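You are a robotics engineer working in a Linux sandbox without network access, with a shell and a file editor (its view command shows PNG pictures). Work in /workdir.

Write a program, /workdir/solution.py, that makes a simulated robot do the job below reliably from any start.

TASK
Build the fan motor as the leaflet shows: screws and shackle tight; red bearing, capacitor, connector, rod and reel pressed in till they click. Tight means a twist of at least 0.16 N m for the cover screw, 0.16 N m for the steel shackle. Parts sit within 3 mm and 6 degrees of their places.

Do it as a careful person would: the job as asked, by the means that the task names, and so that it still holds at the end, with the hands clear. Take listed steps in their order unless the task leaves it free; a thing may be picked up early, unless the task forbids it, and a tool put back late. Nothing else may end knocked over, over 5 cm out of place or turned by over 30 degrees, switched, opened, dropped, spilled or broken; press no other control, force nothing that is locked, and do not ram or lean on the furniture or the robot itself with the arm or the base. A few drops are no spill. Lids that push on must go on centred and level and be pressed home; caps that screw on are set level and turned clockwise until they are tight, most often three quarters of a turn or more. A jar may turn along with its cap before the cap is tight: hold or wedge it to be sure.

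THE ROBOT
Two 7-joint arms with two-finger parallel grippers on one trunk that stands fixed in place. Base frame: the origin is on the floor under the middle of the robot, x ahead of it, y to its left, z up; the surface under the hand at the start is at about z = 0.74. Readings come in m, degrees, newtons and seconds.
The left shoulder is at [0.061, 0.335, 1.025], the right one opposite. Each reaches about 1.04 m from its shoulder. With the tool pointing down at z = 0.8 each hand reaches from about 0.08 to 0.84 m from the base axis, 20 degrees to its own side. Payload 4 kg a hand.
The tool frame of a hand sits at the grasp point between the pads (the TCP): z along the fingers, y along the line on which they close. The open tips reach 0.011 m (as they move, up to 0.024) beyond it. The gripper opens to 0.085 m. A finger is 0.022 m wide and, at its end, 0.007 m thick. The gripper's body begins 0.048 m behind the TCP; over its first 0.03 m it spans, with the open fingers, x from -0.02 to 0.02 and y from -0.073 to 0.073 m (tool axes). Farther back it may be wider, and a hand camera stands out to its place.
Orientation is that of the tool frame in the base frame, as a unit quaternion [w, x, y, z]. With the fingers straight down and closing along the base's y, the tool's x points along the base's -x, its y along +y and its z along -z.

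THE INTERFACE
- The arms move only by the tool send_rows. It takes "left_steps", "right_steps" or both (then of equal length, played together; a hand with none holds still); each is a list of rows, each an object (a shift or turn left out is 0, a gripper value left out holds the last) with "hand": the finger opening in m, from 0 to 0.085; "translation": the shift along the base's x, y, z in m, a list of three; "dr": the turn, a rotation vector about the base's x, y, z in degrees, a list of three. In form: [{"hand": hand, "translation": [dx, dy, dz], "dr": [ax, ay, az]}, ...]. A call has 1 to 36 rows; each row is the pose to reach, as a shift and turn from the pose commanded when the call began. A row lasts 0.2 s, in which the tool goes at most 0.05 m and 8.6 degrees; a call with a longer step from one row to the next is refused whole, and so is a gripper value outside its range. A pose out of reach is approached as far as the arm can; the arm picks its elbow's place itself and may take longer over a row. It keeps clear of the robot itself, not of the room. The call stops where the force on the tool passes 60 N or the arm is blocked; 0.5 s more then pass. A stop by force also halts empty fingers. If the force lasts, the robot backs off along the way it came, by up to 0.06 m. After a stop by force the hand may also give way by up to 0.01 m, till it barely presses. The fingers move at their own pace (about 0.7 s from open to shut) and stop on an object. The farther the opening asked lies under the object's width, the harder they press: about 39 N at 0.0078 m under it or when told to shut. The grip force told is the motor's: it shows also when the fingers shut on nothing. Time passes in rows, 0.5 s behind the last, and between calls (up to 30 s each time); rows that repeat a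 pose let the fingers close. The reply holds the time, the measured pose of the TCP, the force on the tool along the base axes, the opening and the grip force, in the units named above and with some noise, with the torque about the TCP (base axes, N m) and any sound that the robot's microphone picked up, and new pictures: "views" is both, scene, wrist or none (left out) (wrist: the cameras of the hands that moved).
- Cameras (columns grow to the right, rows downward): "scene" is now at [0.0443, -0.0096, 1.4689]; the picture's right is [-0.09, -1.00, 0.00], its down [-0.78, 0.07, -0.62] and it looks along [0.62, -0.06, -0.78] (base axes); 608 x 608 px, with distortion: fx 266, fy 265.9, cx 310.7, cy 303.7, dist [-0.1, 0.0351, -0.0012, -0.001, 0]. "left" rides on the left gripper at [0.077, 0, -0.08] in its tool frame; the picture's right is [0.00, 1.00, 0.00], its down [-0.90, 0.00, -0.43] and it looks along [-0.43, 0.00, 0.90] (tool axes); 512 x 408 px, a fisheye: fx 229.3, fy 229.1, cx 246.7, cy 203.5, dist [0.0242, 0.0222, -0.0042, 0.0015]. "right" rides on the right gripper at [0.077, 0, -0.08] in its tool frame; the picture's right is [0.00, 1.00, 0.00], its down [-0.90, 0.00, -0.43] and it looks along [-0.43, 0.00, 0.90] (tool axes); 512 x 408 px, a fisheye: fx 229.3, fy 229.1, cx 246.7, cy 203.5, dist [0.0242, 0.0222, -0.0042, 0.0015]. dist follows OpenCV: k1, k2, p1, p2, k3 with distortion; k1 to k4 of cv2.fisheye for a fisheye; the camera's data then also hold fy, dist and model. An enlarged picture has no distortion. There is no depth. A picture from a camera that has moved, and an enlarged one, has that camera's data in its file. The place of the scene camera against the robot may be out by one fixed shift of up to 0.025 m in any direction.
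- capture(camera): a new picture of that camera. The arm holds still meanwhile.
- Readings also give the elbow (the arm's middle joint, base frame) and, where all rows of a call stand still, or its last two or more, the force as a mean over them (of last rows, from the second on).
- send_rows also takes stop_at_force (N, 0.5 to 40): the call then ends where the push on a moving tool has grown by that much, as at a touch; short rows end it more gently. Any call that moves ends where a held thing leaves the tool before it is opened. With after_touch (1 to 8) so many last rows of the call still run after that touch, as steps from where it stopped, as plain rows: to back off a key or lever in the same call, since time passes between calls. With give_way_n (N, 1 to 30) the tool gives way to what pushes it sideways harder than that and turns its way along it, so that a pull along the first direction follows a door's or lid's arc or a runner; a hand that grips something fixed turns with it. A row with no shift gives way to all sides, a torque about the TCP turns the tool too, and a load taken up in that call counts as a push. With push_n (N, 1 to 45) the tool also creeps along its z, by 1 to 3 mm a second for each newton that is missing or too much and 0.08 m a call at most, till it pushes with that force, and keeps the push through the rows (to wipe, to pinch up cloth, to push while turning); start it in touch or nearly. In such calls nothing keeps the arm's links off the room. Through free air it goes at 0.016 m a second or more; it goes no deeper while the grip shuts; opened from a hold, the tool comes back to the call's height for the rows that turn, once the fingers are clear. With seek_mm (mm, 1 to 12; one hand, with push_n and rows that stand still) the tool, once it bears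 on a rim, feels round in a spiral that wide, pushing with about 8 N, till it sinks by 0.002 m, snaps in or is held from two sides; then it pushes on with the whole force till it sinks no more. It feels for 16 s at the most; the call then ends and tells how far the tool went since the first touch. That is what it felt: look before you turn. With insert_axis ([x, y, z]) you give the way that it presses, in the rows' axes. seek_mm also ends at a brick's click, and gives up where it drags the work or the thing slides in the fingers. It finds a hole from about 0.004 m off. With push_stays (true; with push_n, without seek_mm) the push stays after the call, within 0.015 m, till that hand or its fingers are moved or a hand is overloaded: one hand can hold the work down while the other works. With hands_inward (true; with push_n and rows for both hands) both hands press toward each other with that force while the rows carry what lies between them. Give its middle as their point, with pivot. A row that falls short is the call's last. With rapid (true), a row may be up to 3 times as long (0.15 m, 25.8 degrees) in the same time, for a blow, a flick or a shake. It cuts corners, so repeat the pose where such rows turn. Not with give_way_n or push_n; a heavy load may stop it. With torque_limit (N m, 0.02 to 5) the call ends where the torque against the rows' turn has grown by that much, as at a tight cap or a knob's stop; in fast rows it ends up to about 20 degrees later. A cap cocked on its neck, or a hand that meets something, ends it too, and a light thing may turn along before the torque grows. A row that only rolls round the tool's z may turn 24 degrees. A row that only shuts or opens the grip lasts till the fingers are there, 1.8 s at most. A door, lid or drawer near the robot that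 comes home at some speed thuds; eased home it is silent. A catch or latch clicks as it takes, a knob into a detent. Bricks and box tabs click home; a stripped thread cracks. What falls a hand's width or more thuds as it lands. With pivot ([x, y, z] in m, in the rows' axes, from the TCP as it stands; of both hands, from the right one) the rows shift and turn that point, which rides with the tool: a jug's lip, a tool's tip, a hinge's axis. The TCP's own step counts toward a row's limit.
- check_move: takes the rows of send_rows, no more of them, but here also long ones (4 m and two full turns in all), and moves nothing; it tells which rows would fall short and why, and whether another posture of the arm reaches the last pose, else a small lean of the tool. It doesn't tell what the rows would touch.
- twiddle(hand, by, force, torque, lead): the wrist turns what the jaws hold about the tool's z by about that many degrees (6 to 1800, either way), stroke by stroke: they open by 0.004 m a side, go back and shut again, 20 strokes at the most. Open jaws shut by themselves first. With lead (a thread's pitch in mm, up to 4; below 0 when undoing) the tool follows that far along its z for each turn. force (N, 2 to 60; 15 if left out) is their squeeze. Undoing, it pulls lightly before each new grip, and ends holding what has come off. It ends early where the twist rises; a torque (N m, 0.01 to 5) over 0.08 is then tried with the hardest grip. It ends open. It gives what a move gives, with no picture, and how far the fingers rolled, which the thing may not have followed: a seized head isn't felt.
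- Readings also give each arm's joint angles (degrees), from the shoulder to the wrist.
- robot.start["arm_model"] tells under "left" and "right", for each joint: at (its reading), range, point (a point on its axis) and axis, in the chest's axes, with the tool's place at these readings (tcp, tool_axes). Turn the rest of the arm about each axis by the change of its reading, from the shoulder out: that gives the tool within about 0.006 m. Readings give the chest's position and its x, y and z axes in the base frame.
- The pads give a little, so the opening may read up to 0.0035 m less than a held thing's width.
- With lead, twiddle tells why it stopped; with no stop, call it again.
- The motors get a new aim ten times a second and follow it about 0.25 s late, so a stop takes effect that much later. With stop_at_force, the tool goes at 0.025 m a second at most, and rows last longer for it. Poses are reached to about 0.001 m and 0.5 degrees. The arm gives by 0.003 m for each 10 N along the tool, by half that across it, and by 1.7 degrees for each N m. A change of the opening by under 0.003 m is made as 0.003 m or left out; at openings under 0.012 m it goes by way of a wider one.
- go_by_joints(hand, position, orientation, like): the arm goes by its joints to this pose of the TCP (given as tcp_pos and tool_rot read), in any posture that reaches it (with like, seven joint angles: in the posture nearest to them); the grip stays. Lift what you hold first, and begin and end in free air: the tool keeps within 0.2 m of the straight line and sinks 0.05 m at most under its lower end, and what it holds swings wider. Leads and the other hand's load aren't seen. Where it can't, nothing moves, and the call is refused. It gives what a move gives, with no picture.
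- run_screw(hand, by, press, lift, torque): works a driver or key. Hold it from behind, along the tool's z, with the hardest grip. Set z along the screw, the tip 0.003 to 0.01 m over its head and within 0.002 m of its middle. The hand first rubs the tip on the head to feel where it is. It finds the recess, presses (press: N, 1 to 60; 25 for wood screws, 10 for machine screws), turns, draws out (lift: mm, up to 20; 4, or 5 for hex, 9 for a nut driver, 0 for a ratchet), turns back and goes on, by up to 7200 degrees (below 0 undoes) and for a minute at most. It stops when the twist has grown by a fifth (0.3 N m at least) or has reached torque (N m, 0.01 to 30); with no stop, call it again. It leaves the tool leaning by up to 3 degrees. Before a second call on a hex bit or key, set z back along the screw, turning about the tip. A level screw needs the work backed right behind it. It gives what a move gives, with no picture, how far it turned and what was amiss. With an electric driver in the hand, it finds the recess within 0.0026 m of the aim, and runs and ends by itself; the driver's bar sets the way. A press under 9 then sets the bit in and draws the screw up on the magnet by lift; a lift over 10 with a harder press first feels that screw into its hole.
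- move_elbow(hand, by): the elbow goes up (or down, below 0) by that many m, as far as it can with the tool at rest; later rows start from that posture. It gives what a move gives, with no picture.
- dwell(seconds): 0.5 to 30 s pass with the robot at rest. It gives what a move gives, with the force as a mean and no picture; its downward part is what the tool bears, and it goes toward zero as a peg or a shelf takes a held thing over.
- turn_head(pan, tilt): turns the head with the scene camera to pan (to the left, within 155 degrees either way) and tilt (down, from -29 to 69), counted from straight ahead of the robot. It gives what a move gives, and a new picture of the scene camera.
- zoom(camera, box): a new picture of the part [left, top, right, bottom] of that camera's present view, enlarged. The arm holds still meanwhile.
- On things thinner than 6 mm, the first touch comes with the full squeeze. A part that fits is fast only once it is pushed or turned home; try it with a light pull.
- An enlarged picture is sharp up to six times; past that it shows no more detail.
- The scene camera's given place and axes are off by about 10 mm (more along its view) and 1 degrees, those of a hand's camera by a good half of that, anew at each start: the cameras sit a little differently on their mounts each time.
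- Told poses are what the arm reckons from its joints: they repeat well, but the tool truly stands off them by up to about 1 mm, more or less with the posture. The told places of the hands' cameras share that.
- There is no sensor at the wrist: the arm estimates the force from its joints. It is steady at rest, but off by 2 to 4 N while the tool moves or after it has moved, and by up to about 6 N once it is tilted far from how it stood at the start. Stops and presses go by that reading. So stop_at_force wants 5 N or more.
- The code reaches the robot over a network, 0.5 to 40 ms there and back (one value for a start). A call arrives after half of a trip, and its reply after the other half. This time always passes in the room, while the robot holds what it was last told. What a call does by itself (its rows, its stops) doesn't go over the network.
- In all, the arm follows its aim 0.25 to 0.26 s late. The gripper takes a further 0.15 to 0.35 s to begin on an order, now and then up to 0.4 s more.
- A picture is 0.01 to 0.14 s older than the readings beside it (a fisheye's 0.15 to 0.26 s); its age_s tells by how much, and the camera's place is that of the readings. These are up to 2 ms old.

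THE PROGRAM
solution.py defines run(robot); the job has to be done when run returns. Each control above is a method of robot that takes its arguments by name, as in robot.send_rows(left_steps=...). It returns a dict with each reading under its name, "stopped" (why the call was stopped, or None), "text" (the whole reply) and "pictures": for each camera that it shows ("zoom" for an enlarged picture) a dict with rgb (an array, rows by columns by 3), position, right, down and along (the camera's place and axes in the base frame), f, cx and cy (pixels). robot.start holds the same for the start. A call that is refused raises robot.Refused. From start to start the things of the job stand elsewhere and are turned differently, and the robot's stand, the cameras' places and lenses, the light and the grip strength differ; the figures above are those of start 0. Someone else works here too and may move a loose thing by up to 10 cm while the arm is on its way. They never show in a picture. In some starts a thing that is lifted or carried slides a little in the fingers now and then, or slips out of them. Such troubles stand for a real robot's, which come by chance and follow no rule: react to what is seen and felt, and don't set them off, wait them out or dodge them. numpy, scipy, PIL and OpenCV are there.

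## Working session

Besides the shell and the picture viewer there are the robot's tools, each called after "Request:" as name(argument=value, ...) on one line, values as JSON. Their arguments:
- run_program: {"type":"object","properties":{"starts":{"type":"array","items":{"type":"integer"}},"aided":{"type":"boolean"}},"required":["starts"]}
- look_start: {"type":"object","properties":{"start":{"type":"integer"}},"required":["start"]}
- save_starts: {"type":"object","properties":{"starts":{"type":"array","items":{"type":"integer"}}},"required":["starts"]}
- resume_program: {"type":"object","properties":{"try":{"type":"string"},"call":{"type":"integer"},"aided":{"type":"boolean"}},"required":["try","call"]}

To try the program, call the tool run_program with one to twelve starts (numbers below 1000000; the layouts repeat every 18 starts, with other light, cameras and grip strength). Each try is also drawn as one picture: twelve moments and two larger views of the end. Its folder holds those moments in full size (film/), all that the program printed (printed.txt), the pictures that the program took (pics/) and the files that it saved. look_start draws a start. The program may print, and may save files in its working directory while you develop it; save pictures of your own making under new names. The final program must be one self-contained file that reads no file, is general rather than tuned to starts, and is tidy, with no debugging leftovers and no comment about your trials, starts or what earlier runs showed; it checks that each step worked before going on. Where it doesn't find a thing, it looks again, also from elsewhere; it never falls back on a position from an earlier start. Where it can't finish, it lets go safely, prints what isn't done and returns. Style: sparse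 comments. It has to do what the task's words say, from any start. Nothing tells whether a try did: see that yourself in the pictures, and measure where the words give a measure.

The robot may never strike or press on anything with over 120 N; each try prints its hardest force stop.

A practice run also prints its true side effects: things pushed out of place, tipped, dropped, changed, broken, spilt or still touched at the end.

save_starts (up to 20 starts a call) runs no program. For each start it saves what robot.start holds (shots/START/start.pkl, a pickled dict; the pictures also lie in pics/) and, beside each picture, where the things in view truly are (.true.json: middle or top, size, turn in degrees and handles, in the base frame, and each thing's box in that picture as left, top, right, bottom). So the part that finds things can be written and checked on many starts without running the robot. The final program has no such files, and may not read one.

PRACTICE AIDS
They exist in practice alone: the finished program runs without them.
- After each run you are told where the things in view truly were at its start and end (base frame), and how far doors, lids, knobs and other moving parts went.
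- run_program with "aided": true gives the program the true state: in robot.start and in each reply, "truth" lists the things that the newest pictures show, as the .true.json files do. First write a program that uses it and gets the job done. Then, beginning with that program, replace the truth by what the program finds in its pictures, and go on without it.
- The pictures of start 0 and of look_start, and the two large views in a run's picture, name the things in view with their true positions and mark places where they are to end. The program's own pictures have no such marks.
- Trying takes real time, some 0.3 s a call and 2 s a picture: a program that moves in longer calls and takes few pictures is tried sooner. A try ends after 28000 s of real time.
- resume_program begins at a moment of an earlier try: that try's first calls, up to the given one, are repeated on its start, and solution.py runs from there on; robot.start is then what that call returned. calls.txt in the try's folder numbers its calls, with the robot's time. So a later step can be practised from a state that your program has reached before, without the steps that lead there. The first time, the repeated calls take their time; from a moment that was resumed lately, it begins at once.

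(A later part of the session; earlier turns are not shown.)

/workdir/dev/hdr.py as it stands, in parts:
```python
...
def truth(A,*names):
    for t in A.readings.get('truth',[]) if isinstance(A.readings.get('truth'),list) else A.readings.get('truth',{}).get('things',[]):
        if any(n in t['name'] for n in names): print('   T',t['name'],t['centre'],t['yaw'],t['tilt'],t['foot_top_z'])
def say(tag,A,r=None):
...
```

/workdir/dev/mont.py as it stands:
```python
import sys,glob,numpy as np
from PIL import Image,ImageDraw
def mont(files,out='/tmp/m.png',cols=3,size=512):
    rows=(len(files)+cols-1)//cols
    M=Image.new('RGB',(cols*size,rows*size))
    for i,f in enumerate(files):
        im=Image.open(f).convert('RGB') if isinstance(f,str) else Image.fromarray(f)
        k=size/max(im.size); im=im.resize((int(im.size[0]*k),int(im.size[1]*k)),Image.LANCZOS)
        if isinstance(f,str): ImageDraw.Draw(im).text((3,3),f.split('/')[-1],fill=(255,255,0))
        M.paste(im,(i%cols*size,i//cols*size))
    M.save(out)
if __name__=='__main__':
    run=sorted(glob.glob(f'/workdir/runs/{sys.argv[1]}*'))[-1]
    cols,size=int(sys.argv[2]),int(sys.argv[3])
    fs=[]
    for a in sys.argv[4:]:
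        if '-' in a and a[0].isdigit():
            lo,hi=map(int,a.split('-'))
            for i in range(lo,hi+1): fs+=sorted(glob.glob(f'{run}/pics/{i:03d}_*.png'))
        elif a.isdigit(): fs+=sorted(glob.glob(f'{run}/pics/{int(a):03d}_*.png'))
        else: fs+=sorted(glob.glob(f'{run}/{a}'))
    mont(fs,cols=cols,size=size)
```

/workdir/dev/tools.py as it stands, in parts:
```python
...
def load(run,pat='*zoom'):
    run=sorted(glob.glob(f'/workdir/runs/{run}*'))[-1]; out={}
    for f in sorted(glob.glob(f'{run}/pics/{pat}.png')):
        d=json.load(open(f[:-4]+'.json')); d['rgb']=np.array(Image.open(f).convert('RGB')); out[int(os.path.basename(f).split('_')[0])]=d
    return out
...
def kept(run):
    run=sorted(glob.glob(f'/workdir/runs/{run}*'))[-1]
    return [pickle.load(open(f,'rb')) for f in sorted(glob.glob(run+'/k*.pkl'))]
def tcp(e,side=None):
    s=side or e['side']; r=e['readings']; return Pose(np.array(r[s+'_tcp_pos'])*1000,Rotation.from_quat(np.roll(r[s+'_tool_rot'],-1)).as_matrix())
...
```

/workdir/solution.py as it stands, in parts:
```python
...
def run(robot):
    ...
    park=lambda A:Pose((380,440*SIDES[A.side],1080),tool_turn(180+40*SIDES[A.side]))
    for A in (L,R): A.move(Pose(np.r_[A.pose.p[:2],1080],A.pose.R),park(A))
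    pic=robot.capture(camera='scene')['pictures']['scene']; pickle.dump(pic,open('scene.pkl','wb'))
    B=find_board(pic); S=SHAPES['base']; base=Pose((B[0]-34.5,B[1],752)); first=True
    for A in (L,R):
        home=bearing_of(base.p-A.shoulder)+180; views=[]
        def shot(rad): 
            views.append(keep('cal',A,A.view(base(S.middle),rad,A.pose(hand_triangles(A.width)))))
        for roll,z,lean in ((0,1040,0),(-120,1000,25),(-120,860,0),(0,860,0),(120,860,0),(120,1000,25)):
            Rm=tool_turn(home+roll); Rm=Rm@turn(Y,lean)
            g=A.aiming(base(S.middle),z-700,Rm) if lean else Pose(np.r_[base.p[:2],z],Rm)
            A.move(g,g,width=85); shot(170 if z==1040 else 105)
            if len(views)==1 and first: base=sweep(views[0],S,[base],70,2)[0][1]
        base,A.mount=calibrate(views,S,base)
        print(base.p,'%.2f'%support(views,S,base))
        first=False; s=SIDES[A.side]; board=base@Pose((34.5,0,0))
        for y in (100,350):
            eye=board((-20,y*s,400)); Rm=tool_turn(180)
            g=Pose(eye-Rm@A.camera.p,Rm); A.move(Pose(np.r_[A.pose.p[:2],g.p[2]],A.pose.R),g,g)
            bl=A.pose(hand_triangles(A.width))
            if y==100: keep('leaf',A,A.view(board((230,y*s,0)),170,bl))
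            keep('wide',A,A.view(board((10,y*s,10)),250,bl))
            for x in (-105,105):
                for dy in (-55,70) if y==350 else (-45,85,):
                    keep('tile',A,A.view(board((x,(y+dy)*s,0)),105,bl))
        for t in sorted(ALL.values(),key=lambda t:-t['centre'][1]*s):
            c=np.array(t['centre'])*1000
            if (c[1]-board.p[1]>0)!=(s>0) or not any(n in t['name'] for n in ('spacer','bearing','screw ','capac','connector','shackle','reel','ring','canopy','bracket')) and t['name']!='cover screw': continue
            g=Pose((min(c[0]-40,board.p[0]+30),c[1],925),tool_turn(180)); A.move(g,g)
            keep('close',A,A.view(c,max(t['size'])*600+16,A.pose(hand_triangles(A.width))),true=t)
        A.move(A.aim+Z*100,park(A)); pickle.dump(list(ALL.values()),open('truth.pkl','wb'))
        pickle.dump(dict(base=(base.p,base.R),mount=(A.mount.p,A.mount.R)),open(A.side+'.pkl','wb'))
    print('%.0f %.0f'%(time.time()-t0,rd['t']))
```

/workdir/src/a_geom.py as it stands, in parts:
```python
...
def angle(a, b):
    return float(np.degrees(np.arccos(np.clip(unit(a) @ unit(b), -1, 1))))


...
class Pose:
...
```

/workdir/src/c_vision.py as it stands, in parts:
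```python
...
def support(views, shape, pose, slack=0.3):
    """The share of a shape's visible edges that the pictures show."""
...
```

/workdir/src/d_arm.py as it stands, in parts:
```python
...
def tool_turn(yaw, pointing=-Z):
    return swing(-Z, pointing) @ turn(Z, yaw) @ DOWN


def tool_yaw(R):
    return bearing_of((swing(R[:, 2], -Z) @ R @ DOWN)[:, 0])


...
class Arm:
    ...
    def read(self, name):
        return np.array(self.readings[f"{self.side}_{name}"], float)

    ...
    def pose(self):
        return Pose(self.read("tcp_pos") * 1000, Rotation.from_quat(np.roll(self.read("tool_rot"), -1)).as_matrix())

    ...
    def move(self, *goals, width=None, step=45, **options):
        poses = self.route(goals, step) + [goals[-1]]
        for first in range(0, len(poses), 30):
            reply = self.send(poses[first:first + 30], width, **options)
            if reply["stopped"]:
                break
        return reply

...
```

View /tmp/m.png

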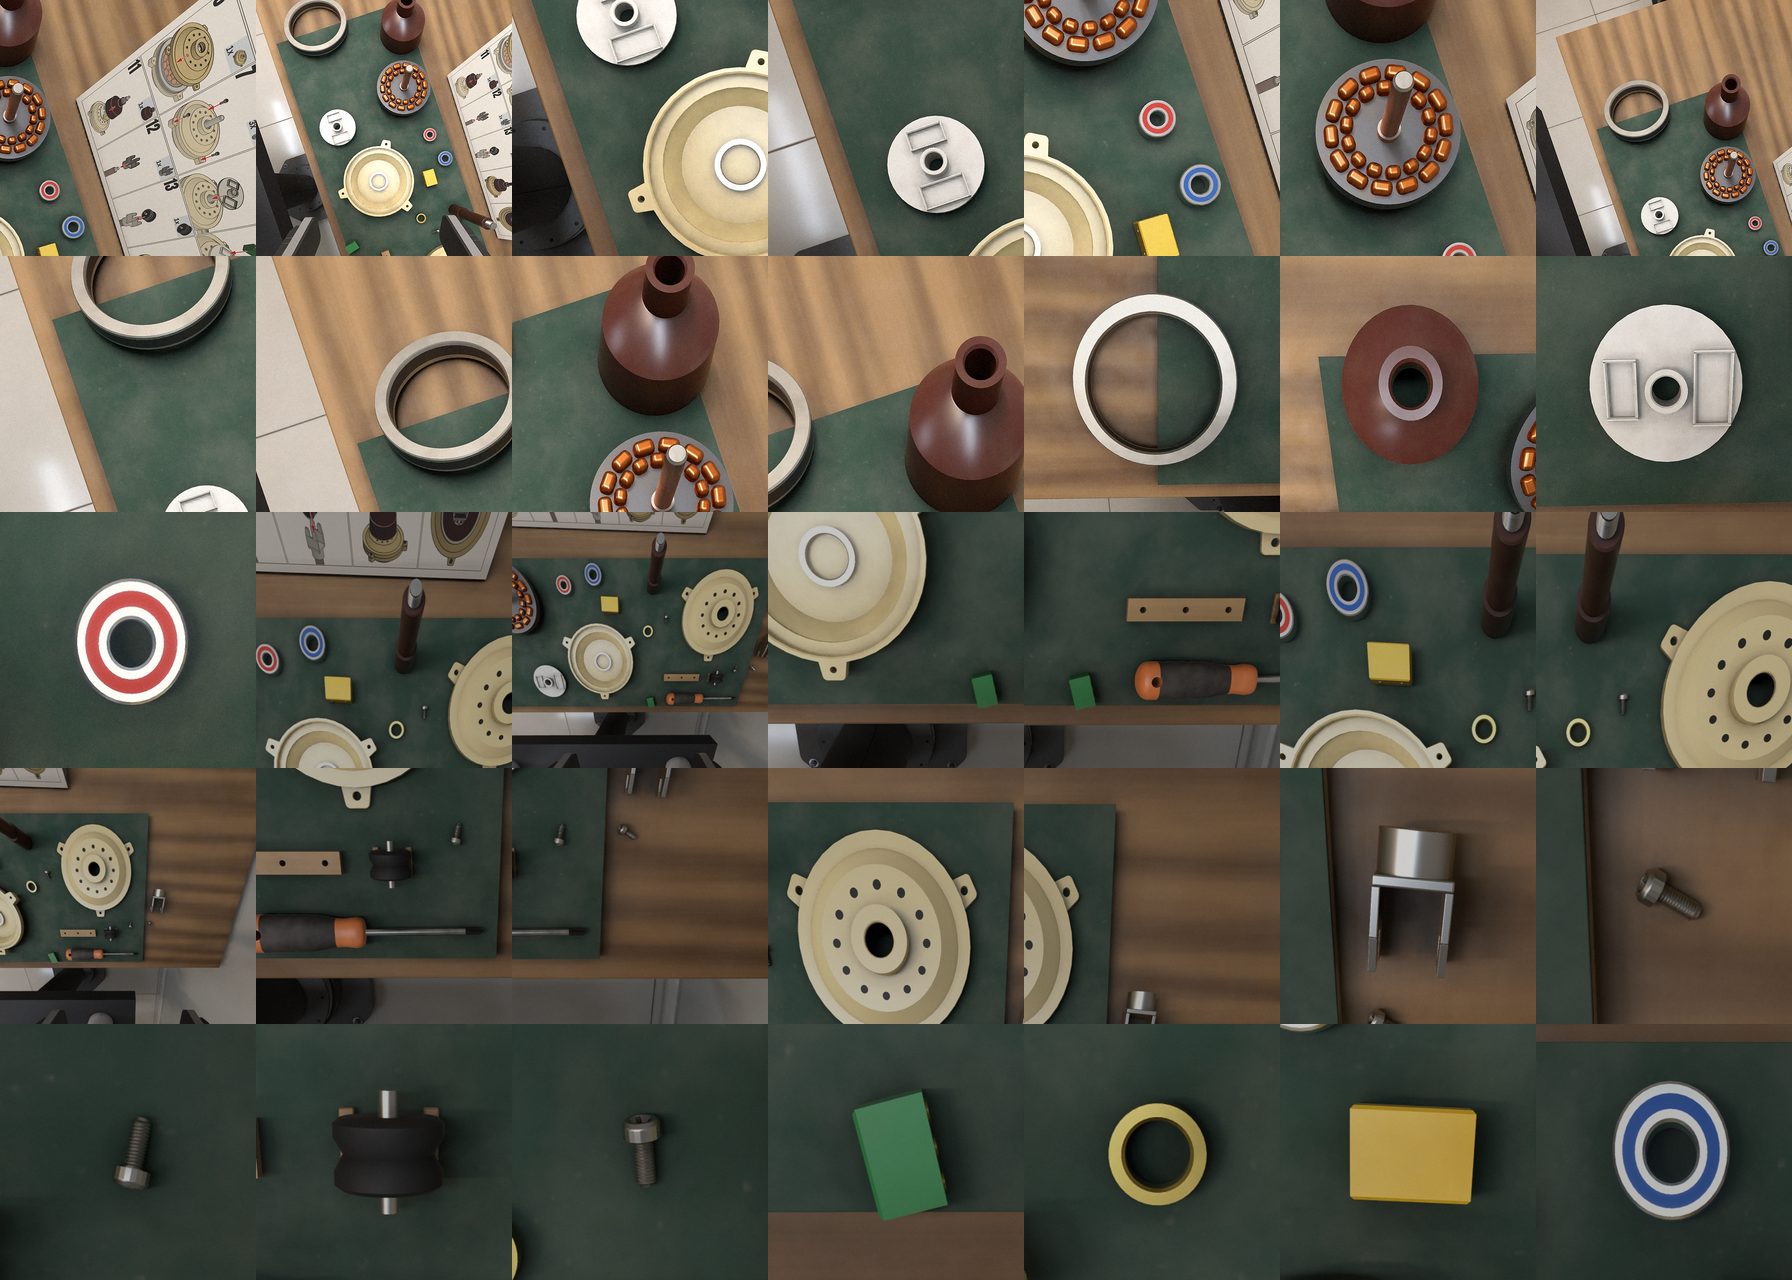

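```bash
cd /workdir; python - <<'E'
import sys; sys.path.insert(0,'dev')
from tools import *
for r in ('026_start18','026_start19'):
  last=None
  for e in kept(r):
    p=tcp(e)
    if e['tag'] in('cal','wide'): print(e['tag'],e['side'],p.p.round(),round(tool_yaw(p.R)),round(angle(p.R[:,2],-Z)),e['readings'][e['side']+'_joint angles'])
E
cat runs/026_start18/calls.txt | sed -n 1,24p | tr '\n' ';'
```

```text
cal left [ 445.  -88. 1040.] 132 0 [42.1, 37.8, -11.3, 54.4, 6.8, 88.3, -3.4]
cal left [464. -80. 961.] 12 25 [24.4, 59.3, -41.1, 39.5, 12.3, 100.9, 116.7]
cal left [431. -87. 860.] 12 0 [31.1, 47.8, -32.9, 76.9, 26.9, 63.0, 100.5]
cal left [431. -87. 860.] 132 0 [46.3, 43.5, -3.4, 77.4, 2.6, 59.3, -2.2]
cal left [431. -87. 860.] -108 0 [62.6, 44.9, 26.5, 78.4, -21.0, 61.5, -104.8]
cal left [ 421. -118.  962.] -108 25 [71.3, 56.3, 34.8, 41.1, -6.6, 101.0, -119.6]
wide left [ 420. -118. 1051.] -108 25 [65.4, 56.0, 26.5, 21.8, 0.0, 117.8, -119.4]
wide left [ 420. -117. 1056.] -108 25 [65.3, 55.9, 26.5, 21.1, 0.0, 118.6, -119.2]
cal right [ 434.  -89. 1040.] -147 0 [-1.6, 28.4, -55.2, 82.8, 23.5, 80.7, -21.1]
cal right [433. -56. 962.] 93 25 [39.1, 38.3, -15.7, 74.4, 25.3, 88.8, -145.4]
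cal right [434. -89. 860.] 93 0 [17.3, 33.2, -22.6, 102.0, 16.5, 48.0, -134.8]
cal right [434. -90. 860.] -147 0 [-0.8, 43.3, -54.1, 101.1, 41.1, 57.7, -36.6]
cal right [434. -89. 860.] -27 0 [-8.6, 59.5, -79.2, 100.7, 60.8, 75.3, 67.6]
cal right [ 463. -105.  962.] -27 25 [-14.4, 65.6, -88.9, 73.3, 41.1, 96.6, 90.4]
wide right [ 376. -185. 1083.] 180 0 [-24.9, 11.0, -58.9, 93.1, 9.6, 81.1, -35.1]
wide right [ 374. -435. 1083.] 180 0 [-55.4, 4.9, -39.6, 95.8, 3.0, 80.3, 15.3]
cal left [ 405.  112. 1040.] 147 0 [48.0, 14.7, 20.8, 91.4, -5.3, 75.0, 6.7]
cal left [409. 119. 962.] 27 25 [15.6, 30.4, -3.5, 87.3, -16.1, 80.8, 139.5]
cal left [379. 104. 860.] 27 0 [35.4, 25.7, 0.5, 112.5, -0.4, 42.0, 118.4]
cal left [379. 105. 860.] 147 0 [59.0, 27.8, 33.1, 113.7, -21.2, 44.5, 19.5]
cal left [379. 105. 861.] -93 0 [78.7, 39.0, 66.1, 114.5, -43.9, 56.2, -77.2]
cal left [376.  72. 961.] -93 25 [90.8, 49.1, 76.3, 88.0, -23.4, 85.2, -101.4]
wide left [ 318.  208. 1070.] 180 0 [103.8, -13.7, 65.2, 106.5, 12.4, 79.4, -41.4]
wide left [ 320.  458. 1070.] 180 0 [84.0, -40.7, 61.7, 105.7, 35.0, 95.2, -25.7]
cal right [ 383.  110. 1040.] -126 0 [44.7, 35.1, -18.2, 60.3, 10.3, 86.3, -6.3]
cal right [369. 141. 962.] 114 25 [72.2, 52.1, 16.1, 46.1, 7.4, 98.0, -126.2]
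cal right [383. 111. 861.] 114 0 [57.9, 41.7, 7.5, 81.0, -5.7, 57.5, -115.1]
cal right [384. 110. 860.] -126 0 [40.5, 44.5, -23.9, 79.9, 19.5, 59.6, -13.9]
cal right [384. 111. 860.] -6 0 [27.6, 53.1, -52.3, 79.1, 42.9, 68.4, 89.9]
cal right [417. 106. 962.] -6 25 [24.5, 61.9, -59.6, 43.8, 26.3, 101.0, 110.4]
wide right [ 320.    9. 1068.] 180 0 [56.6, 15.8, 5.9, 83.6, -1.7, 80.4, -50.8]
wide right [ 318. -241. 1068.] 180 0 [37.4, -5.5, 17.1, 107.4, 1.5, 77.7, -20.8]
1 6.6 s send_rows;2 7.5 s send_rows;3 14.0 s send_rows;4 14.9 s send_rows;5 14.9 s capture;6 18.3 s send_rows;7 18.4 s zoom;8 22.8 s send_rows;9 22.8 s zoom;10 24.5 s send_rows;11 24.6 s zoom;12 28.9 s send_rows;13 28.9 s zoom;14 33.3 s send_rows;15 33.3 s zoom;16 35.0 s send_rows;17 35.1 s zoom;18 39.2 s send_rows;19 39.2 s zoom;20 39.3 s zoom;21 39.3 s zoom;22 39.3 s zoom;23 39.4 s zoom;24 39.4 s zoom;
```

```bash
cd /workdir; python - <<'E'
s=open('solution.py').read()
s=s.replace("A.move(Pose(np.r_[A.pose.p[:2],g.p[2]],A.pose.R),g,g)","A.move(Pose(np.r_[A.pose.p[:2],1000],tool_turn(tool_yaw(A.pose.R))),g,g)")
s=s.replace("((0,1040,0),(-120,1000,25),(-120,860,0),(0,860,0),(120,860,0),(120,1000,25))","((0,1040,0),(-110,920,22),(-110,860,0),(0,860,0),(110,860,0),(110,920,22))")
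s=s.replace("print(base.p,'%.2f'%support(views,S,base))","pass").replace("print('%.0f %.0f'%(time.time()-t0,rd['t']))","print('%.0f'%(time.time()-t0))")
open('solution.py','w').write(s)
E
cp solution.py dev/collect.py
```

```text
(no output)
```

Request:
run_program(starts=[20,22,23,24,25,26,27,29,30,31,32,35], aided=true)

```text
start 20: the program ran to its end; ended at 101 s after 83 calls; force stops 0; side effects: none; picture: runs/027_start20/film.png
truly, at the start (base frame, m): rotor ring middle [0.402, 0.412, 0.759], turned -92.0 degrees; copper stator middle [0.554, 0.24, 0.802], turned -90.0 degrees; brass spacer middle [0.581, 0.033, 0.756], turned 170.0 degrees; blue bearing middle [0.516, -0.062, 0.757], turned -59.0 degrees; top motor cover middle [0.522, -0.215, 0.769], turned -90.0 degrees; white bracket middle [0.384, 0.21, 0.763], turned -90.0 degrees; brown canopy middle [0.571, 0.406, 0.791], turned 26.0 degrees; red bearing middle [0.584, 0.125, 0.757], turned -90.0 degrees; cover screw middle [0.316, 0.048, 0.756], turned 126.0 degrees; cover screw middle [0.418, -0.174, 0.756], turned 77.0 degrees; cover screw middle [0.496, -0.323, 0.756], turned -144.0 degrees; yellow capacitor middle [0.659, -0.025, 0.753], turned 4.0 degrees; green connector middle [0.386, -0.092, 0.758], turned 78.0 degrees; short down rod middle [0.584, -0.065, 0.821], turned -90.0 degrees; steel shackle middle [0.394, -0.295, 0.777], turned -90.0 degrees; rubber reel middle [0.394, -0.24, 0.769], turned -90.0 degrees
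truly, at the end (base frame, m): rotor ring middle [0.402, 0.412, 0.759], turned -92.0 degrees; copper stator middle [0.554, 0.24, 0.802], turned -90.0 degrees; brass spacer middle [0.581, 0.033, 0.756], turned 170.0 degrees; blue bearing middle [0.516, -0.062, 0.757], turned -59.0 degrees; top motor cover middle [0.522, -0.215, 0.769], turned -90.0 degrees; white bracket middle [0.384, 0.21, 0.763], turned -90.0 degrees; brown canopy middle [0.571, 0.406, 0.791], turned 26.0 degrees; red bearing middle [0.584, 0.125, 0.757], turned -90.0 degrees; cover screw middle [0.316, 0.048, 0.756], turned 126.0 degrees; cover screw middle [0.418, -0.174, 0.756], turned 77.0 degrees; cover screw middle [0.496, -0.323, 0.756], turned -144.0 degrees; yellow capacitor middle [0.659, -0.025, 0.753], turned 4.0 degrees; green connector middle [0.386, -0.092, 0.758], turned 78.0 degrees; short down rod middle [0.584, -0.065, 0.821], turned -90.0 degrees; steel shackle middle [0.394, -0.295, 0.777], turned -90.0 degrees; rubber reel middle [0.394, -0.24, 0.769], turned -90.0 degrees
120

start 22: the program ran to its end; ended at 98 s after 82 calls; force stops 0; side effects: none; picture: runs/027_start22/film.png
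truly, at the start (base frame, m): rotor ring middle [0.313, 0.253, 0.759], turned 78.0 degrees; copper stator middle [0.504, 0.09, 0.802], turned -90.0 degrees; brass spacer middle [0.602, -0.19, 0.744], turned -54.0 degrees; blue bearing middle [0.496, -0.168, 0.757], turned 15.0 degrees; top motor cover middle [0.472, -0.365, 0.769], turned -90.0 degrees; white bracket middle [0.334, 0.06, 0.763], turned -90.0 degrees; brown canopy middle [0.532, 0.228, 0.791], turned -177.0 degrees; red bearing middle [0.534, -0.025, 0.757], turned -90.0 degrees; cover screw middle [0.252, -0.234, 0.748], turned -175.0 degrees; cover screw middle [0.352, -0.367, 0.755], turned -156.0 degrees; cover screw middle [0.313, -0.498, 0.743], turned -33.0 degrees; yellow capacitor middle [0.491, -0.102, 0.76], turned 32.0 degrees; green connector middle [0.261, -0.155, 0.758], turned 180.0 degrees; short down rod middle [0.534, -0.215, 0.821], turned -90.0 degrees; steel shackle middle [0.344, -0.445, 0.777], turned -90.0 degrees; rubber reel middle [0.418, -0.539, 0.757], turned -178.0 degrees
truly, at the end (base frame, m): rotor ring middle [0.313, 0.253, 0.759], turned 78.0 degrees; copper stator middle [0.504, 0.09, 0.802], turned -90.0 degrees; brass spacer middle [0.602, -0.19, 0.744], turned -54.0 degrees; blue bearing middle [0.496, -0.168, 0.757], turned 15.0 degrees; top motor cover middle [0.472, -0.365, 0.769], turned -90.0 degrees; white bracket middle [0.334, 0.06, 0.763], turned -90.0 degrees; brown canopy middle [0.532, 0.228, 0.791], turned -177.0 degrees; red bearing middle [0.534, -0.025, 0.757], turned -90.0 degrees; cover screw middle [0.252, -0.234, 0.748], turned -175.0 degrees; cover screw middle [0.352, -0.367, 0.755], turned -156.0 degrees; cover screw middle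 [0.313, -0.498, 0.743], turned -33.0 degrees; yellow capacitor middle [0.491, -0.102, 0.76], turned 32.0 degrees; green connector middle [0.261, -0.155, 0.758], turned 180.0 degrees; short down rod middle [0.534, -0.215, 0.821], turned -90.0 degrees; steel shackle middle [0.344, -0.445, 0.777], turned -90.0 degrees; rubber reel middle [0.418, -0.539, 0.757], turned -178.0 degrees
120

start 23: the program ran to its end; ended at 102 s after 85 calls; force stops 0; side effects: none; picture: runs/027_start23/film.png
truly, at the start (base frame, m): rotor ring middle [0.452, 0.385, 0.759], turned 18.0 degrees; copper stator middle [0.604, 0.19, 0.802], turned -90.0 degrees; brass spacer middle [0.705, -0.123, 0.744], turned -83.0 degrees; blue bearing middle [0.446, -0.109, 0.757], turned -82.0 degrees; top motor cover middle [0.572, -0.265, 0.769], turned -90.0 degrees; white bracket middle [0.439, 0.167, 0.763], turned 92.0 degrees; brown canopy middle [0.674, 0.409, 0.786], turned 76.0 degrees; red bearing middle [0.476, 0.249, 0.757], turned 101.0 degrees; cover screw middle [0.443, -0.335, 0.755], turned 104.0 degrees; yellow capacitor middle [0.627, 0.005, 0.76], turned 32.0 degrees; green connector middle [0.341, 0.033, 0.749], turned -169.0 degrees; short down rod middle [0.634, -0.115, 0.821], turned -90.0 degrees; steel shackle middle [0.528, -0.413, 0.755], turned 173.0 degrees; rubber reel middle [0.444, -0.29, 0.769], turned -90.0 degrees; cross screwdriver middle [0.387, -0.265, 0.767], turned -90.0 degrees; lower motor cover middle [0.476, 0.01, 0.766], turned -90.0 degrees
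truly, at the end (base frame, m): rotor ring middle [0.452, 0.385, 0.759], turned 18.0 degrees; copper stator middle [0.604, 0.19, 0.802], turned -90.0 degrees; brass spacer middle [0.705, -0.123, 0.744], turned -83.0 degrees; blue bearing middle [0.446, -0.109, 0.757], turned -82.0 degrees; top motor cover middle [0.572, -0.265, 0.769], turned -90.0 degrees; white bracket middle [0.439, 0.167, 0.763], turned 92.0 degrees; brown canopy middle [0.674, 0.409, 0.786], turned 76.0 degrees; red bearing middle [0.476, 0.249, 0.757], turned 101.0 degrees; cover screw middle [0.588, 0.011, 0.755], turned 8.0 degrees; yellow capacitor middle [0.627, 0.005, 0.76], turned 32.0 degrees; green connector middle [0.341, 0.033, 0.749], turned -169.0 degrees; short down rod middle [0.634, -0.115, 0.821], turned -90.0 degrees; steel shackle middle [0.528, -0.413, 0.755], turned 173.0 degrees; rubber reel middle [0.444, -0.29, 0.769], turned -90.0 degrees; cross screwdriver middle [0.387, -0.265, 0.767], turned -90.0 degrees
123

start 24: the program ran to its end; ended at 102 s after 83 calls; force stops 0; side effects: none; picture: runs/027_start24/film.png
truly, at the start (base frame, m): rotor ring middle [0.423, 0.22, 0.759], turned 17.0 degrees; copper stator middle [0.604, 0.09, 0.802], turned -90.0 degrees; brass spacer middle [0.591, -0.186, 0.756], turned -87.0 degrees; blue bearing middle [0.67, -0.142, 0.757], turned -67.0 degrees; top motor cover middle [0.572, -0.365, 0.769], turned -90.0 degrees; white bracket middle [0.434, 0.06, 0.763], turned -90.0 degrees; brown canopy middle [0.66, 0.315, 0.786], turned -11.0 degrees; red bearing middle [0.634, -0.025, 0.757], turned -90.0 degrees; cover screw middle [0.351, -0.145, 0.743], turned -78.0 degrees; cover screw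 middle [0.444, -0.3, 0.76], turned -90.0 degrees; cover screw middle [0.444, -0.335, 0.76], turned -90.0 degrees; yellow capacitor middle [0.345, -0.075, 0.748], turned 107.0 degrees; green connector middle [0.337, 0.006, 0.749], turned -167.0 degrees; short down rod middle [0.634, -0.215, 0.821], turned -90.0 degrees; steel shackle middle [0.449, -0.463, 0.766], turned -40.0 degrees; rubber reel middle [0.444, -0.39, 0.769], turned -90.0 degrees
truly, at the end (base frame, m): rotor ring middle [0.423, 0.22, 0.759], turned 17.0 degrees; copper stator middle [0.604, 0.09, 0.802], turned -90.0 degrees; brass spacer middle [0.591, -0.186, 0.756], turned -87.0 degrees; blue bearing middle [0.67, -0.142, 0.757], turned -67.0 degrees; top motor cover middle [0.572, -0.365, 0.769], turned -90.0 degrees; white bracket middle [0.434, 0.06, 0.763], turned -90.0 degrees; brown canopy middle [0.66, 0.315, 0.786], turned -11.0 degrees; red bearing middle [0.634, -0.025, 0.757], turned -90.0 degrees; cover screw middle [0.351, -0.145, 0.743], turned -78.0 degrees; cover screw middle [0.444, -0.3, 0.76], turned -90.0 degrees; cover screw middle [0.444, -0.335, 0.76], turned -90.0 degrees; yellow capacitor middle [0.345, -0.075, 0.748], turned 107.0 degrees; green connector middle [0.337, 0.006, 0.749], turned -167.0 degrees; short down rod middle [0.634, -0.215, 0.821], turned -90.0 degrees; steel shackle middle [0.449, -0.463, 0.766], turned -40.0 degrees; rubber reel middle [0.444, -0.39, 0.769], turned -90.0 degrees
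122

start 25: the program ran to its end; ended at 100 s after 83 calls; force stops 0; side effects: none; picture: runs/027_start25/film.png
truly, at the start (base frame, m): rotor ring middle [0.392, 0.387, 0.759], turned -5.0 degrees; copper stator middle [0.573, 0.193, 0.802], turned 167.0 degrees; brass spacer middle [0.422, -0.148, 0.756], turned -164.0 degrees; blue bearing middle [0.531, -0.133, 0.757], turned 17.0 degrees; top motor cover middle [0.522, -0.265, 0.769], turned -90.0 degrees; white bracket middle [0.384, 0.16, 0.763], turned -90.0 degrees; brown canopy middle [0.564, 0.335, 0.791], turned -90.0 degrees; red bearing middle [0.584, 0.075, 0.757], turned -90.0 degrees; cover screw middle [0.296, -0.36, 0.743], turned 157.0 degrees; yellow capacitor middle [0.38, -0.127, 0.76], turned 25.0 degrees; green connector middle [0.297, -0.08, 0.753], turned 163.0 degrees; short down rod middle [0.584, -0.115, 0.821], turned -90.0 degrees; steel shackle middle [0.394, -0.345, 0.777], turned -90.0 degrees; rubber reel middle [0.394, -0.29, 0.769], turned -90.0 degrees; cross screwdriver middle [0.337, -0.265, 0.767], turned -90.0 degrees; lower motor cover middle [0.427, 0.01, 0.766], turned -90.0 degrees
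truly, at the end (base frame, m): rotor ring middle [0.392, 0.387, 0.759], turned -5.0 degrees; copper stator middle [0.573, 0.193, 0.802], turned 167.0 degrees; brass spacer middle [0.422, -0.148, 0.756], turned -164.0 degrees; blue bearing middle [0.531, -0.133, 0.757], turned 17.0 degrees; top motor cover middle [0.522, -0.265, 0.769], turned -90.0 degrees; white bracket middle [0.384, 0.16, 0.763], turned -90.0 degrees; brown canopy middle [0.564, 0.335, 0.791], turned -90.0 degrees; red bearing middle [0.584, 0.075, 0.757], turned -90.0 degrees; cover screw middle [0.296, -0.36, 0.743], turned 157.0 degrees; yellow capacitor middle [0.38, -0.127, 0.76], turned 25.0 degrees; green connector middle [0.297, -0.08, 0.753], turned 163.0 degrees; short down rod middle [0.584, -0.115, 0.821], turned -90.0 degrees; steel shackle middle [0.394, -0.345, 0.777], turned -90.0 degrees; rubber reel middle [0.394, -0.29, 0.769], turned -90.0 degrees; cross screwdriver middle [0.337, -0.265, 0.767], turned -90.0 degrees
134

start 26: the program ran to its end; ended at 98 s after 83 calls; force stops 0; side effects: none; picture: runs/027_start26/film.png
truly, at the start (base frame, m): rotor ring middle [0.527, 0.268, 0.759], turned 1.0 degrees; copper stator middle [0.704, 0.14, 0.802], turned -90.0 degrees; brass spacer middle [0.451, -0.085, 0.75], turned -119.0 degrees; blue bearing middle [0.705, -0.099, 0.757], turned 87.0 degrees; top motor cover middle [0.672, -0.315, 0.769], turned -90.0 degrees; white bracket middle [0.534, 0.11, 0.763], turned -90.0 degrees; brown canopy middle [0.714, 0.285, 0.791], turned -90.0 degrees; red bearing middle [0.609, 0.15, 0.757], turned -24.0 degrees; yellow capacitor middle [0.778, -0.111, 0.76], turned 11.0 degrees; green connector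 middle [0.463, -0.178, 0.758], turned 114.0 degrees; short down rod middle [0.734, -0.165, 0.821], turned -90.0 degrees; steel shackle middle [0.54, -0.427, 0.766], turned -103.0 degrees; rubber reel middle [0.544, -0.34, 0.769], turned -90.0 degrees; cross screwdriver middle [0.487, -0.315, 0.767], turned -90.0 degrees; lower motor cover middle [0.577, -0.04, 0.766], turned -90.0 degrees; fan job board middle [0.619, -0.04, 0.754], turned -90.0 degrees
truly, at the end (base frame, m): rotor ring middle [0.527, 0.268, 0.759], turned 1.0 degrees; copper stator middle [0.704, 0.14, 0.802], turned -90.0 degrees; brass spacer middle [0.451, -0.085, 0.75], turned -119.0 degrees; blue bearing middle [0.705, -0.099, 0.757], turned 87.0 degrees; top motor cover middle [0.672, -0.315, 0.769], turned -90.0 degrees; white bracket middle [0.534, 0.11, 0.763], turned -90.0 degrees; brown canopy middle [0.714, 0.285, 0.791], turned -90.0 degrees; red bearing middle [0.609, 0.15, 0.757], turned -24.0 degrees; cover screw middle [0.79, -0.155, 0.743], turned 21.0 degrees; yellow capacitor middle [0.778, -0.111, 0.76], turned 11.0 degrees; green connector middle [0.463, -0.178, 0.758], turned 114.0 degrees; short down rod middle [0.734, -0.165, 0.821], turned -90.0 degrees; steel shackle middle [0.54, -0.427, 0.766], turned -103.0 degrees; rubber reel middle [0.544, -0.34, 0.769], turned -90.0 degrees; cross screwdriver middle [0.487, -0.315, 0.767], turned -90.0 degrees
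111

start 27: the program ran to its end; ended at 101 s after 83 calls; force stops 0; side effects: none; picture: runs/027_start27/film.png
truly, at the start (base frame, m): rotor ring middle [0.461, 0.391, 0.757], turned 69.0 degrees; copper stator middle [0.654, 0.19, 0.802], turned -90.0 degrees; brass spacer middle [0.599, -0.132, 0.756], turned 110.0 degrees; blue bearing middle [0.646, -0.061, 0.757], turned 10.0 degrees; top motor cover middle [0.622, -0.265, 0.769], turned -90.0 degrees; white bracket middle [0.484, 0.16, 0.763], turned -90.0 degrees; brown canopy middle [0.723, 0.392, 0.786], turned 162.0 degrees; red bearing middle [0.504, 0.239, 0.757], turned 20.0 degrees; cover screw middle [0.4, -0.064, 0.743], turned 56.0 degrees; cover screw middle [0.494, -0.2, 0.76], turned -90.0 degrees; cover screw middle [0.494, -0.235, 0.76], turned -90.0 degrees; yellow capacitor middle [0.695, -0.068, 0.76], turned 29.0 degrees; green connector middle [0.496, -0.118, 0.758], turned 5.0 degrees; short down rod middle [0.684, -0.115, 0.821], turned -90.0 degrees; steel shackle middle [0.579, -0.39, 0.763], turned -175.0 degrees; rubber reel middle [0.494, -0.29, 0.769], turned -90.0 degrees
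truly, at the end (base frame, m): rotor ring middle [0.461, 0.391, 0.757], turned 69.0 degrees; copper stator middle [0.654, 0.19, 0.802], turned -90.0 degrees; brass spacer middle [0.599, -0.132, 0.756], turned 110.0 degrees; blue bearing middle [0.646, -0.061, 0.757], turned 10.0 degrees; top motor cover middle [0.622, -0.265, 0.769], turned -90.0 degrees; white bracket middle [0.484, 0.16, 0.763], turned -90.0 degrees; brown canopy middle [0.723, 0.392, 0.786], turned 162.0 degrees; red bearing middle [0.504, 0.239, 0.757], turned 20.0 degrees; cover screw middle [0.4, -0.064, 0.743], turned 56.0 degrees; cover screw middle [0.494, -0.2, 0.76], turned -90.0 degrees; cover screw middle [0.494, -0.235, 0.76], turned -90.0 degrees; yellow capacitor middle [0.695, -0.068, 0.76], turned 29.0 degrees; green connector middle [0.496, -0.118, 0.758], turned 5.0 degrees; short down rod middle [0.684, -0.115, 0.821], turned -90.0 degrees; steel shackle middle [0.579, -0.39, 0.763], turned -175.0 degrees; rubber reel middle [0.494, -0.29, 0.769], turned -90.0 degrees
127

start 29: the program ran to its end; ended at 100 s after 83 calls; force stops 0; side effects: none; picture: runs/027_start29/film.png
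truly, at the start (base frame, m): rotor ring middle [0.382, 0.33, 0.759], turned -11.0 degrees; copper stator middle [0.554, 0.14, 0.802], turned -90.0 degrees; brass spacer middle [0.296, -0.028, 0.744], turned -119.0 degrees; blue bearing middle [0.608, -0.111, 0.757], turned 76.0 degrees; top motor cover middle [0.522, -0.315, 0.769], turned -90.0 degrees; white bracket middle [0.421, 0.137, 0.762], turned 120.0 degrees; brown canopy middle [0.617, 0.349, 0.786], turned 31.0 degrees; red bearing middle [0.584, 0.025, 0.757], turned -90.0 degrees; yellow capacitor middle [0.315, -0.171, 0.76], turned -177.0 degrees; green connector middle [0.289, -0.096, 0.746], turned 170.0 degrees; short down rod middle [0.584, -0.165, 0.821], turned -90.0 degrees; steel shackle middle [0.394, -0.395, 0.777], turned -90.0 degrees; rubber reel middle [0.394, -0.34, 0.769], turned -90.0 degrees; cross screwdriver middle [0.337, -0.315, 0.767], turned -90.0 degrees; lower motor cover middle [0.427, -0.04, 0.766], turned -90.0 degrees; fan job board middle [0.469, -0.04, 0.754], turned -90.0 degrees
truly, at the end (base frame, m): rotor ring middle [0.382, 0.33, 0.759], turned -11.0 degrees; copper stator middle [0.554, 0.14, 0.802], turned -90.0 degrees; brass spacer middle [0.296, -0.028, 0.744], turned -119.0 degrees; blue bearing middle [0.608, -0.111, 0.757], turned 76.0 degrees; top motor cover middle [0.522, -0.315, 0.769], turned -90.0 degrees; white bracket middle [0.421, 0.137, 0.762], turned 120.0 degrees; brown canopy middle [0.617, 0.349, 0.786], turned 31.0 degrees; red bearing middle [0.584, 0.025, 0.757], turned -90.0 degrees; cover screw middle [0.538, -0.074, 0.755], turned -70.0 degrees; yellow capacitor middle [0.315, -0.171, 0.76], turned -177.0 degrees; green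 connector middle [0.289, -0.096, 0.746], turned 170.0 degrees; short down rod middle [0.584, -0.165, 0.821], turned -90.0 degrees; steel shackle middle [0.394, -0.395, 0.777], turned -90.0 degrees; rubber reel middle [0.394, -0.34, 0.769], turned -90.0 degrees; cross screwdriver middle [0.337, -0.315, 0.767], turned -90.0 degrees
120

start 30: the program ran to its end; ended at 106 s after 85 calls; force stops 0; side effects: none; picture: runs/027_start30/film.png
truly, at the start (base frame, m): rotor ring middle [0.354, 0.31, 0.759], turned -90.0 degrees; copper stator middle [0.504, 0.19, 0.802], turned -90.0 degrees; brass spacer middle [0.516, -0.066, 0.756], turned -119.0 degrees; blue bearing middle [0.534, 0.01, 0.757], turned -90.0 degrees; top motor cover middle [0.472, -0.265, 0.769], turned -90.0 degrees; white bracket middle [0.334, 0.16, 0.763], turned -90.0 degrees; brown canopy middle [0.531, 0.366, 0.791], turned -173.0 degrees; red bearing middle [0.531, 0.09, 0.757], turned 72.0 degrees; cover screw middle [0.272, 0.053, 0.755], turned 62.0 degrees; cover screw middle [0.475, -0.371, 0.755], turned -82.0 degrees; cover screw middle [0.383, -0.389, 0.748], turned -121.0 degrees; yellow capacitor middle [0.454, -0.14, 0.76], turned 23.0 degrees; green connector middle [0.244, -0.016, 0.749], turned -176.0 degrees; short down rod middle [0.534, -0.115, 0.821], turned -90.0 degrees; steel shackle middle [0.344, -0.345, 0.777], turned -90.0 degrees; rubber reel middle [0.344, -0.29, 0.769], turned -90.0 degrees
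truly, at the end (base frame, m): rotor ring middle [0.354, 0.31, 0.759], turned -90.0 degrees; copper stator middle [0.504, 0.19, 0.802], turned -90.0 degrees; brass spacer middle [0.516, -0.066, 0.756], turned -119.0 degrees; blue bearing middle [0.534, 0.01, 0.757], turned -90.0 degrees; top motor cover middle [0.472, -0.265, 0.769], turned -90.0 degrees; white bracket middle [0.334, 0.16, 0.763], turned -90.0 degrees; brown canopy middle [0.531, 0.366, 0.791], turned -173.0 degrees; red bearing middle [0.531, 0.09, 0.757], turned 72.0 degrees; cover screw middle [0.272, 0.053, 0.755], turned 62.0 degrees; yellow capacitor middle [0.454, -0.14, 0.76], turned 23.0 degrees; green connector middle [0.244, -0.016, 0.749], turned -176.0 degrees; short down rod middle [0.534, -0.115, 0.821], turned -90.0 degrees; steel shackle middle [0.344, -0.345, 0.777], turned -90.0 degrees; rubber reel middle [0.344, -0.29, 0.769], turned -90.0 degrees; cross screwdriver middle [0.287, -0.265, 0.767], turned -90.0 degrees
134

start 31: the program ran to its end; ended at 96 s after 80 calls; force stops 0; side effects: none; picture: runs/027_start31/film.png
truly, at the start (base frame, m): rotor ring middle [0.365, 0.433, 0.759], turned 130.0 degrees; copper stator middle [0.554, 0.24, 0.802], turned -90.0 degrees; brass spacer middle [0.574, -0.021, 0.756], turned -2.0 degrees; blue bearing middle [0.584, 0.06, 0.757], turned -90.0 degrees; top motor cover middle [0.522, -0.215, 0.769], turned -90.0 degrees; white bracket middle [0.428, 0.22, 0.762], turned -5.0 degrees; brown canopy middle [0.596, 0.394, 0.791], turned -168.0 degrees; red bearing middle [0.584, 0.125, 0.757], turned -90.0 degrees; cover screw middle [0.502, -0.087, 0.755], turned 72.0 degrees; cover screw middle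 [0.394, -0.15, 0.76], turned -90.0 degrees; cover screw middle [0.394, -0.185, 0.76], turned -90.0 degrees; yellow capacitor middle [0.3, -0.024, 0.756], turned -180.0 degrees; green connector middle [0.364, -0.065, 0.761], turned -90.0 degrees; short down rod middle [0.584, -0.065, 0.821], turned -90.0 degrees; steel shackle middle [0.503, -0.337, 0.764], turned -179.0 degrees; rubber reel middle [0.394, -0.24, 0.769], turned -90.0 degrees
truly, at the end (base frame, m): rotor ring middle [0.365, 0.433, 0.759], turned 130.0 degrees; copper stator middle [0.554, 0.24, 0.802], turned -90.0 degrees; brass spacer middle [0.574, -0.021, 0.756], turned -2.0 degrees; blue bearing middle [0.584, 0.06, 0.757], turned -90.0 degrees; top motor cover middle [0.522, -0.215, 0.769], turned -90.0 degrees; white bracket middle [0.428, 0.22, 0.762], turned -5.0 degrees; brown canopy middle [0.596, 0.394, 0.791], turned -168.0 degrees; red bearing middle [0.584, 0.125, 0.757], turned -90.0 degrees; cover screw middle [0.502, -0.087, 0.755], turned 72.0 degrees; cover screw middle [0.394, -0.15, 0.76], turned -90.0 degrees; cover screw middle [0.394, -0.185, 0.76], turned -90.0 degrees; yellow capacitor middle [0.3, -0.024, 0.756], turned -180.0 degrees; green connector middle [0.364, -0.065, 0.761], turned -90.0 degrees; short down rod middle [0.584, -0.065, 0.821], turned -90.0 degrees; steel shackle middle [0.503, -0.337, 0.764], turned -179.0 degrees; rubber reel middle [0.394, -0.24, 0.769], turned -90.0 degrees
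126

start 32: the program ran to its end; ended at 98 s after 83 calls; force stops 0; side effects: none; picture: runs/027_start32/film.png
truly, at the start (base frame, m): rotor ring middle [0.446, 0.395, 0.759], turned 81.0 degrees; copper stator middle [0.604, 0.19, 0.802], turned -90.0 degrees; brass spacer middle [0.678, 0.048, 0.756], turned -42.0 degrees; blue bearing middle [0.351, 0.198, 0.753], turned 81.0 degrees; top motor cover middle [0.572, -0.265, 0.769], turned -90.0 degrees; white bracket middle [0.483, 0.177, 0.762], turned 96.0 degrees; brown canopy middle [0.688, 0.375, 0.787], turned 161.0 degrees; red bearing middle [0.634, 0.075, 0.757], turned -90.0 degrees; cover screw middle [0.444, -0.2, 0.76], turned -90.0 degrees; cover screw middle [0.542, -0.393, 0.748], turned -120.0 degrees; yellow capacitor middle [0.593, -0.068, 0.76], turned 29.0 degrees; green connector middle [0.659, -0.021, 0.758], turned -3.0 degrees; short down rod middle [0.634, -0.115, 0.821], turned -90.0 degrees; steel shackle middle [0.443, -0.358, 0.766], turned -7.0 degrees; rubber reel middle [0.444, -0.29, 0.769], turned -90.0 degrees; lower motor cover middle [0.476, 0.01, 0.766], turned -90.0 degrees
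truly, at the end (base frame, m): rotor ring middle [0.446, 0.395, 0.759], turned 81.0 degrees; copper stator middle [0.604, 0.19, 0.802], turned -90.0 degrees; brass spacer middle [0.678, 0.048, 0.756], turned -42.0 degrees; blue bearing middle [0.351, 0.198, 0.753], turned 81.0 degrees; top motor cover middle [0.572, -0.265, 0.769], turned -90.0 degrees; white bracket middle [0.483, 0.177, 0.762], turned 96.0 degrees; brown canopy middle [0.688, 0.375, 0.787], turned 161.0 degrees; red bearing middle [0.634, 0.075, 0.757], turned -90.0 degrees; cover screw middle [0.639, 0.023, 0.755], turned 51.0 degrees; cover screw middle [0.444, -0.2, 0.76], turned -90.0 degrees; cover screw middle [0.542, -0.393, 0.748], turned -120.0 degrees; yellow capacitor middle [0.593, -0.068, 0.76], turned 29.0 degrees; green connector middle [0.659, -0.021, 0.758], turned -3.0 degrees; short down rod middle [0.634, -0.115, 0.821], turned -90.0 degrees; steel shackle middle [0.443, -0.358, 0.766], turned -7.0 degrees; rubber reel middle [0.444, -0.29, 0.769], turned -90.0 degrees
120

start 35: the program ran to its end; ended at 101 s after 83 calls; force stops 0; side effects: none; picture: runs/027_start35/film.png
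truly, at the start (base frame, m): rotor ring middle [0.451, 0.248, 0.759], turned -91.0 degrees; copper stator middle [0.604, 0.09, 0.802], turned -90.0 degrees; brass spacer middle [0.411, -0.231, 0.756], turned 16.0 degrees; blue bearing middle [0.602, -0.104, 0.757], turned 108.0 degrees; top motor cover middle [0.572, -0.365, 0.769], turned -90.0 degrees; white bracket middle [0.477, 0.1, 0.762], turned -106.0 degrees; brown canopy middle [0.639, 0.253, 0.791], turned -88.0 degrees; red bearing middle [0.634, -0.025, 0.757], turned -90.0 degrees; yellow capacitor middle [0.53, -0.227, 0.76], turned 26.0 degrees; green connector middle [0.351, -0.003, 0.754], turned -180.0 degrees; short down rod middle [0.634, -0.215, 0.821], turned -90.0 degrees; steel shackle middle [0.444, -0.445, 0.777], turned -90.0 degrees; rubber reel middle [0.444, -0.39, 0.769], turned -90.0 degrees; cross screwdriver middle [0.387, -0.365, 0.767], turned -90.0 degrees; lower motor cover middle [0.477, -0.09, 0.766], turned -90.0 degrees; fan job board middle [0.519, -0.09, 0.754], turned -90.0 degrees
truly, at the end (base frame, m): rotor ring middle [0.451, 0.248, 0.759], turned -91.0 degrees; copper stator middle [0.604, 0.09, 0.802], turned -90.0 degrees; brass spacer middle [0.411, -0.231, 0.756], turned 16.0 degrees; blue bearing middle [0.602, -0.104, 0.757], turned 108.0 degrees; top motor cover middle [0.572, -0.365, 0.769], turned -90.0 degrees; white bracket middle [0.477, 0.1, 0.762], turned -106.0 degrees; brown canopy middle [0.639, 0.253, 0.791], turned -88.0 degrees; red bearing middle [0.634, -0.025, 0.757], turned -90.0 degrees; cover screw middle [0.688, -0.387, 0.743], turned -141.0 degrees; yellow capacitor middle [0.53, -0.227, 0.76], turned 26.0 degrees; green connector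 middle [0.351, -0.003, 0.754], turned -180.0 degrees; short down rod middle [0.634, -0.215, 0.821], turned -90.0 degrees; steel shackle middle [0.444, -0.445, 0.777], turned -90.0 degrees; rubber reel middle [0.444, -0.39, 0.769], turned -90.0 degrees; cross screwdriver middle [0.387, -0.365, 0.767], turned -90.0 degrees
119
```

```bash
cd /workdir; cat >> dev/tools.py <<'E'
RUNS=['026_start19']+[os.path.basename(f) for f in sorted(glob.glob('/workdir/runs/027_*'))]
def data(run):
    d=glob.glob(f'/workdir/runs/{run}')[0]; c={s:pickle.load(open(f'{d}/{s}.pkl','rb')) for s in('left','right')}
    M={s:Pose(*c[s]['mount']) for s in c}; base={s:Pose(*c[s]['base']) for s in c}
    return kept(run),M,base,pickle.load(open(d+'/truth.pkl','rb'))
E
python - <<'E'
import sys; sys.path.insert(0,'dev')
from tools import *
o=[]
for r in RUNS:
    K,M,base,T=data(r); B=base['left']((34.5,0,0))
    print(r[4:],[base[s].p.round(1).tolist() for s in base],[round(base[s].yaw,1) for s in base],len(T),' '.join(f"s({t['centre'][0]*1000-B[0]:.0f},{t['centre'][1]*1000-B[1]:.0f},t{t['tilt']})" for t in T if t['name']=='cover screw'))
    for e in K:
        if e['tag']=='close':
            t=e['true']; n=t['name']; z=t['foot_top_z'][0]
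            if ('screw' in n and (z<.75 or t['tilt']<5)) or 'shackle' in n and t['tilt']>5 or (('capac' in n or 'connec' in n or 'spacer' in n or 'bearing' in n or 'reel' in n) and (z<.75 or t['tilt'] in (0,180) and 'con' in n)):
                im=e['pic']['rgb'].copy(); im=np.clip((im/255.)**.75*255,0,255).astype(np.uint8); cv2.putText(im,f"{r[-2:]} t{t['tilt']} y{t['yaw']:.0f}",(8,40),0,1.4,(255,255,0),3); o.append((n,im))
o.sort(key=lambda a:a[0]); print(len(o)); mont([a[1] for a in o],cols=10,size=190)
E
```

```text
start19 [[383.5, 110.3, 752.7], [383.3, 109.9, 753.4]] [-0.3, -0.2] 16 s(-146,18,t78) s(-74,-210,t0) s(61,-384,t78)
start20 [[434.2, 59.9, 753.2], [433.5, 59.7, 752.8]] [0.4, 0.4] 16 s(-153,-12,t77) s(-51,-234,t77) s(27,-383,t77)
start22 [[384.2, -90.4, 752.4], [384.9, -90.0, 752.4]] [-0.2, -0.3] 16 s(-167,-143,t128) s(-67,-276,t78) s(-106,-407,t78)
start23 [[484.0, 9.4, 752.1], [484.0, 10.9, 753.0]] [0.4, 0.2] 20 s(70,1,t78) s(-75,-345,t78) s(-74,-210,t0)
start24 [[483.6, -90.7, 751.9], [484.2, -90.8, 752.8]] [-0.2, 0.5] 16 s(-167,-54,t78) s(-74,-209,t0) s(-74,-244,t0)
start25 [[434.3, 9.8, 752.3], [434.2, 10.4, 752.7]] [0.6, -0.0] 19 s(-173,-370,t78) s(-75,-210,t0) s(-75,-245,t0)
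start26 [[583.2, -40.7, 752.0], [583.6, -40.9, 752.3]] [0.0, -0.1] 20 s(172,-114,t78) s(-74,-209,t0) s(-74,-244,t0)
start27 [[533.6, 11.4, 751.2], [532.4, 10.2, 753.2]] [0.6, 0.5] 16 s(-168,-76,t78) s(-74,-212,t0) s(-74,-247,t0)
start29 [[434.3, -39.0, 752.6], [433.9, -39.5, 752.6]] [0.8, 0.3] 20 s(69,-36,t78) s(-75,-212,t0) s(-75,-247,t0)
start30 [[383.5, 10.3, 752.3], [384.1, 10.4, 752.7]] [-0.6, 0.0] 16 s(-146,43,t78) s(57,-381,t78) s(-35,-399,t180)
start31 [[434.1, 59.7, 752.1], [434.8, 59.9, 752.4]] [0.5, -0.1] 16 s(33,-147,t78) s(-75,-210,t0) s(-75,-245,t0)
start32 [[484.5, 11.3, 752.2], [483.1, 11.8, 753.3]] [-0.2, -0.0] 18 s(120,12,t78) s(-75,-211,t0) s(23,-404,t180)
start35 [[483.6, -90.9, 751.7], [483.9, -90.4, 752.4]] [-0.4, 0.3] 20 s(-74,-209,t0) s(-74,-244,t0) s(170,-296,t78)
65
```

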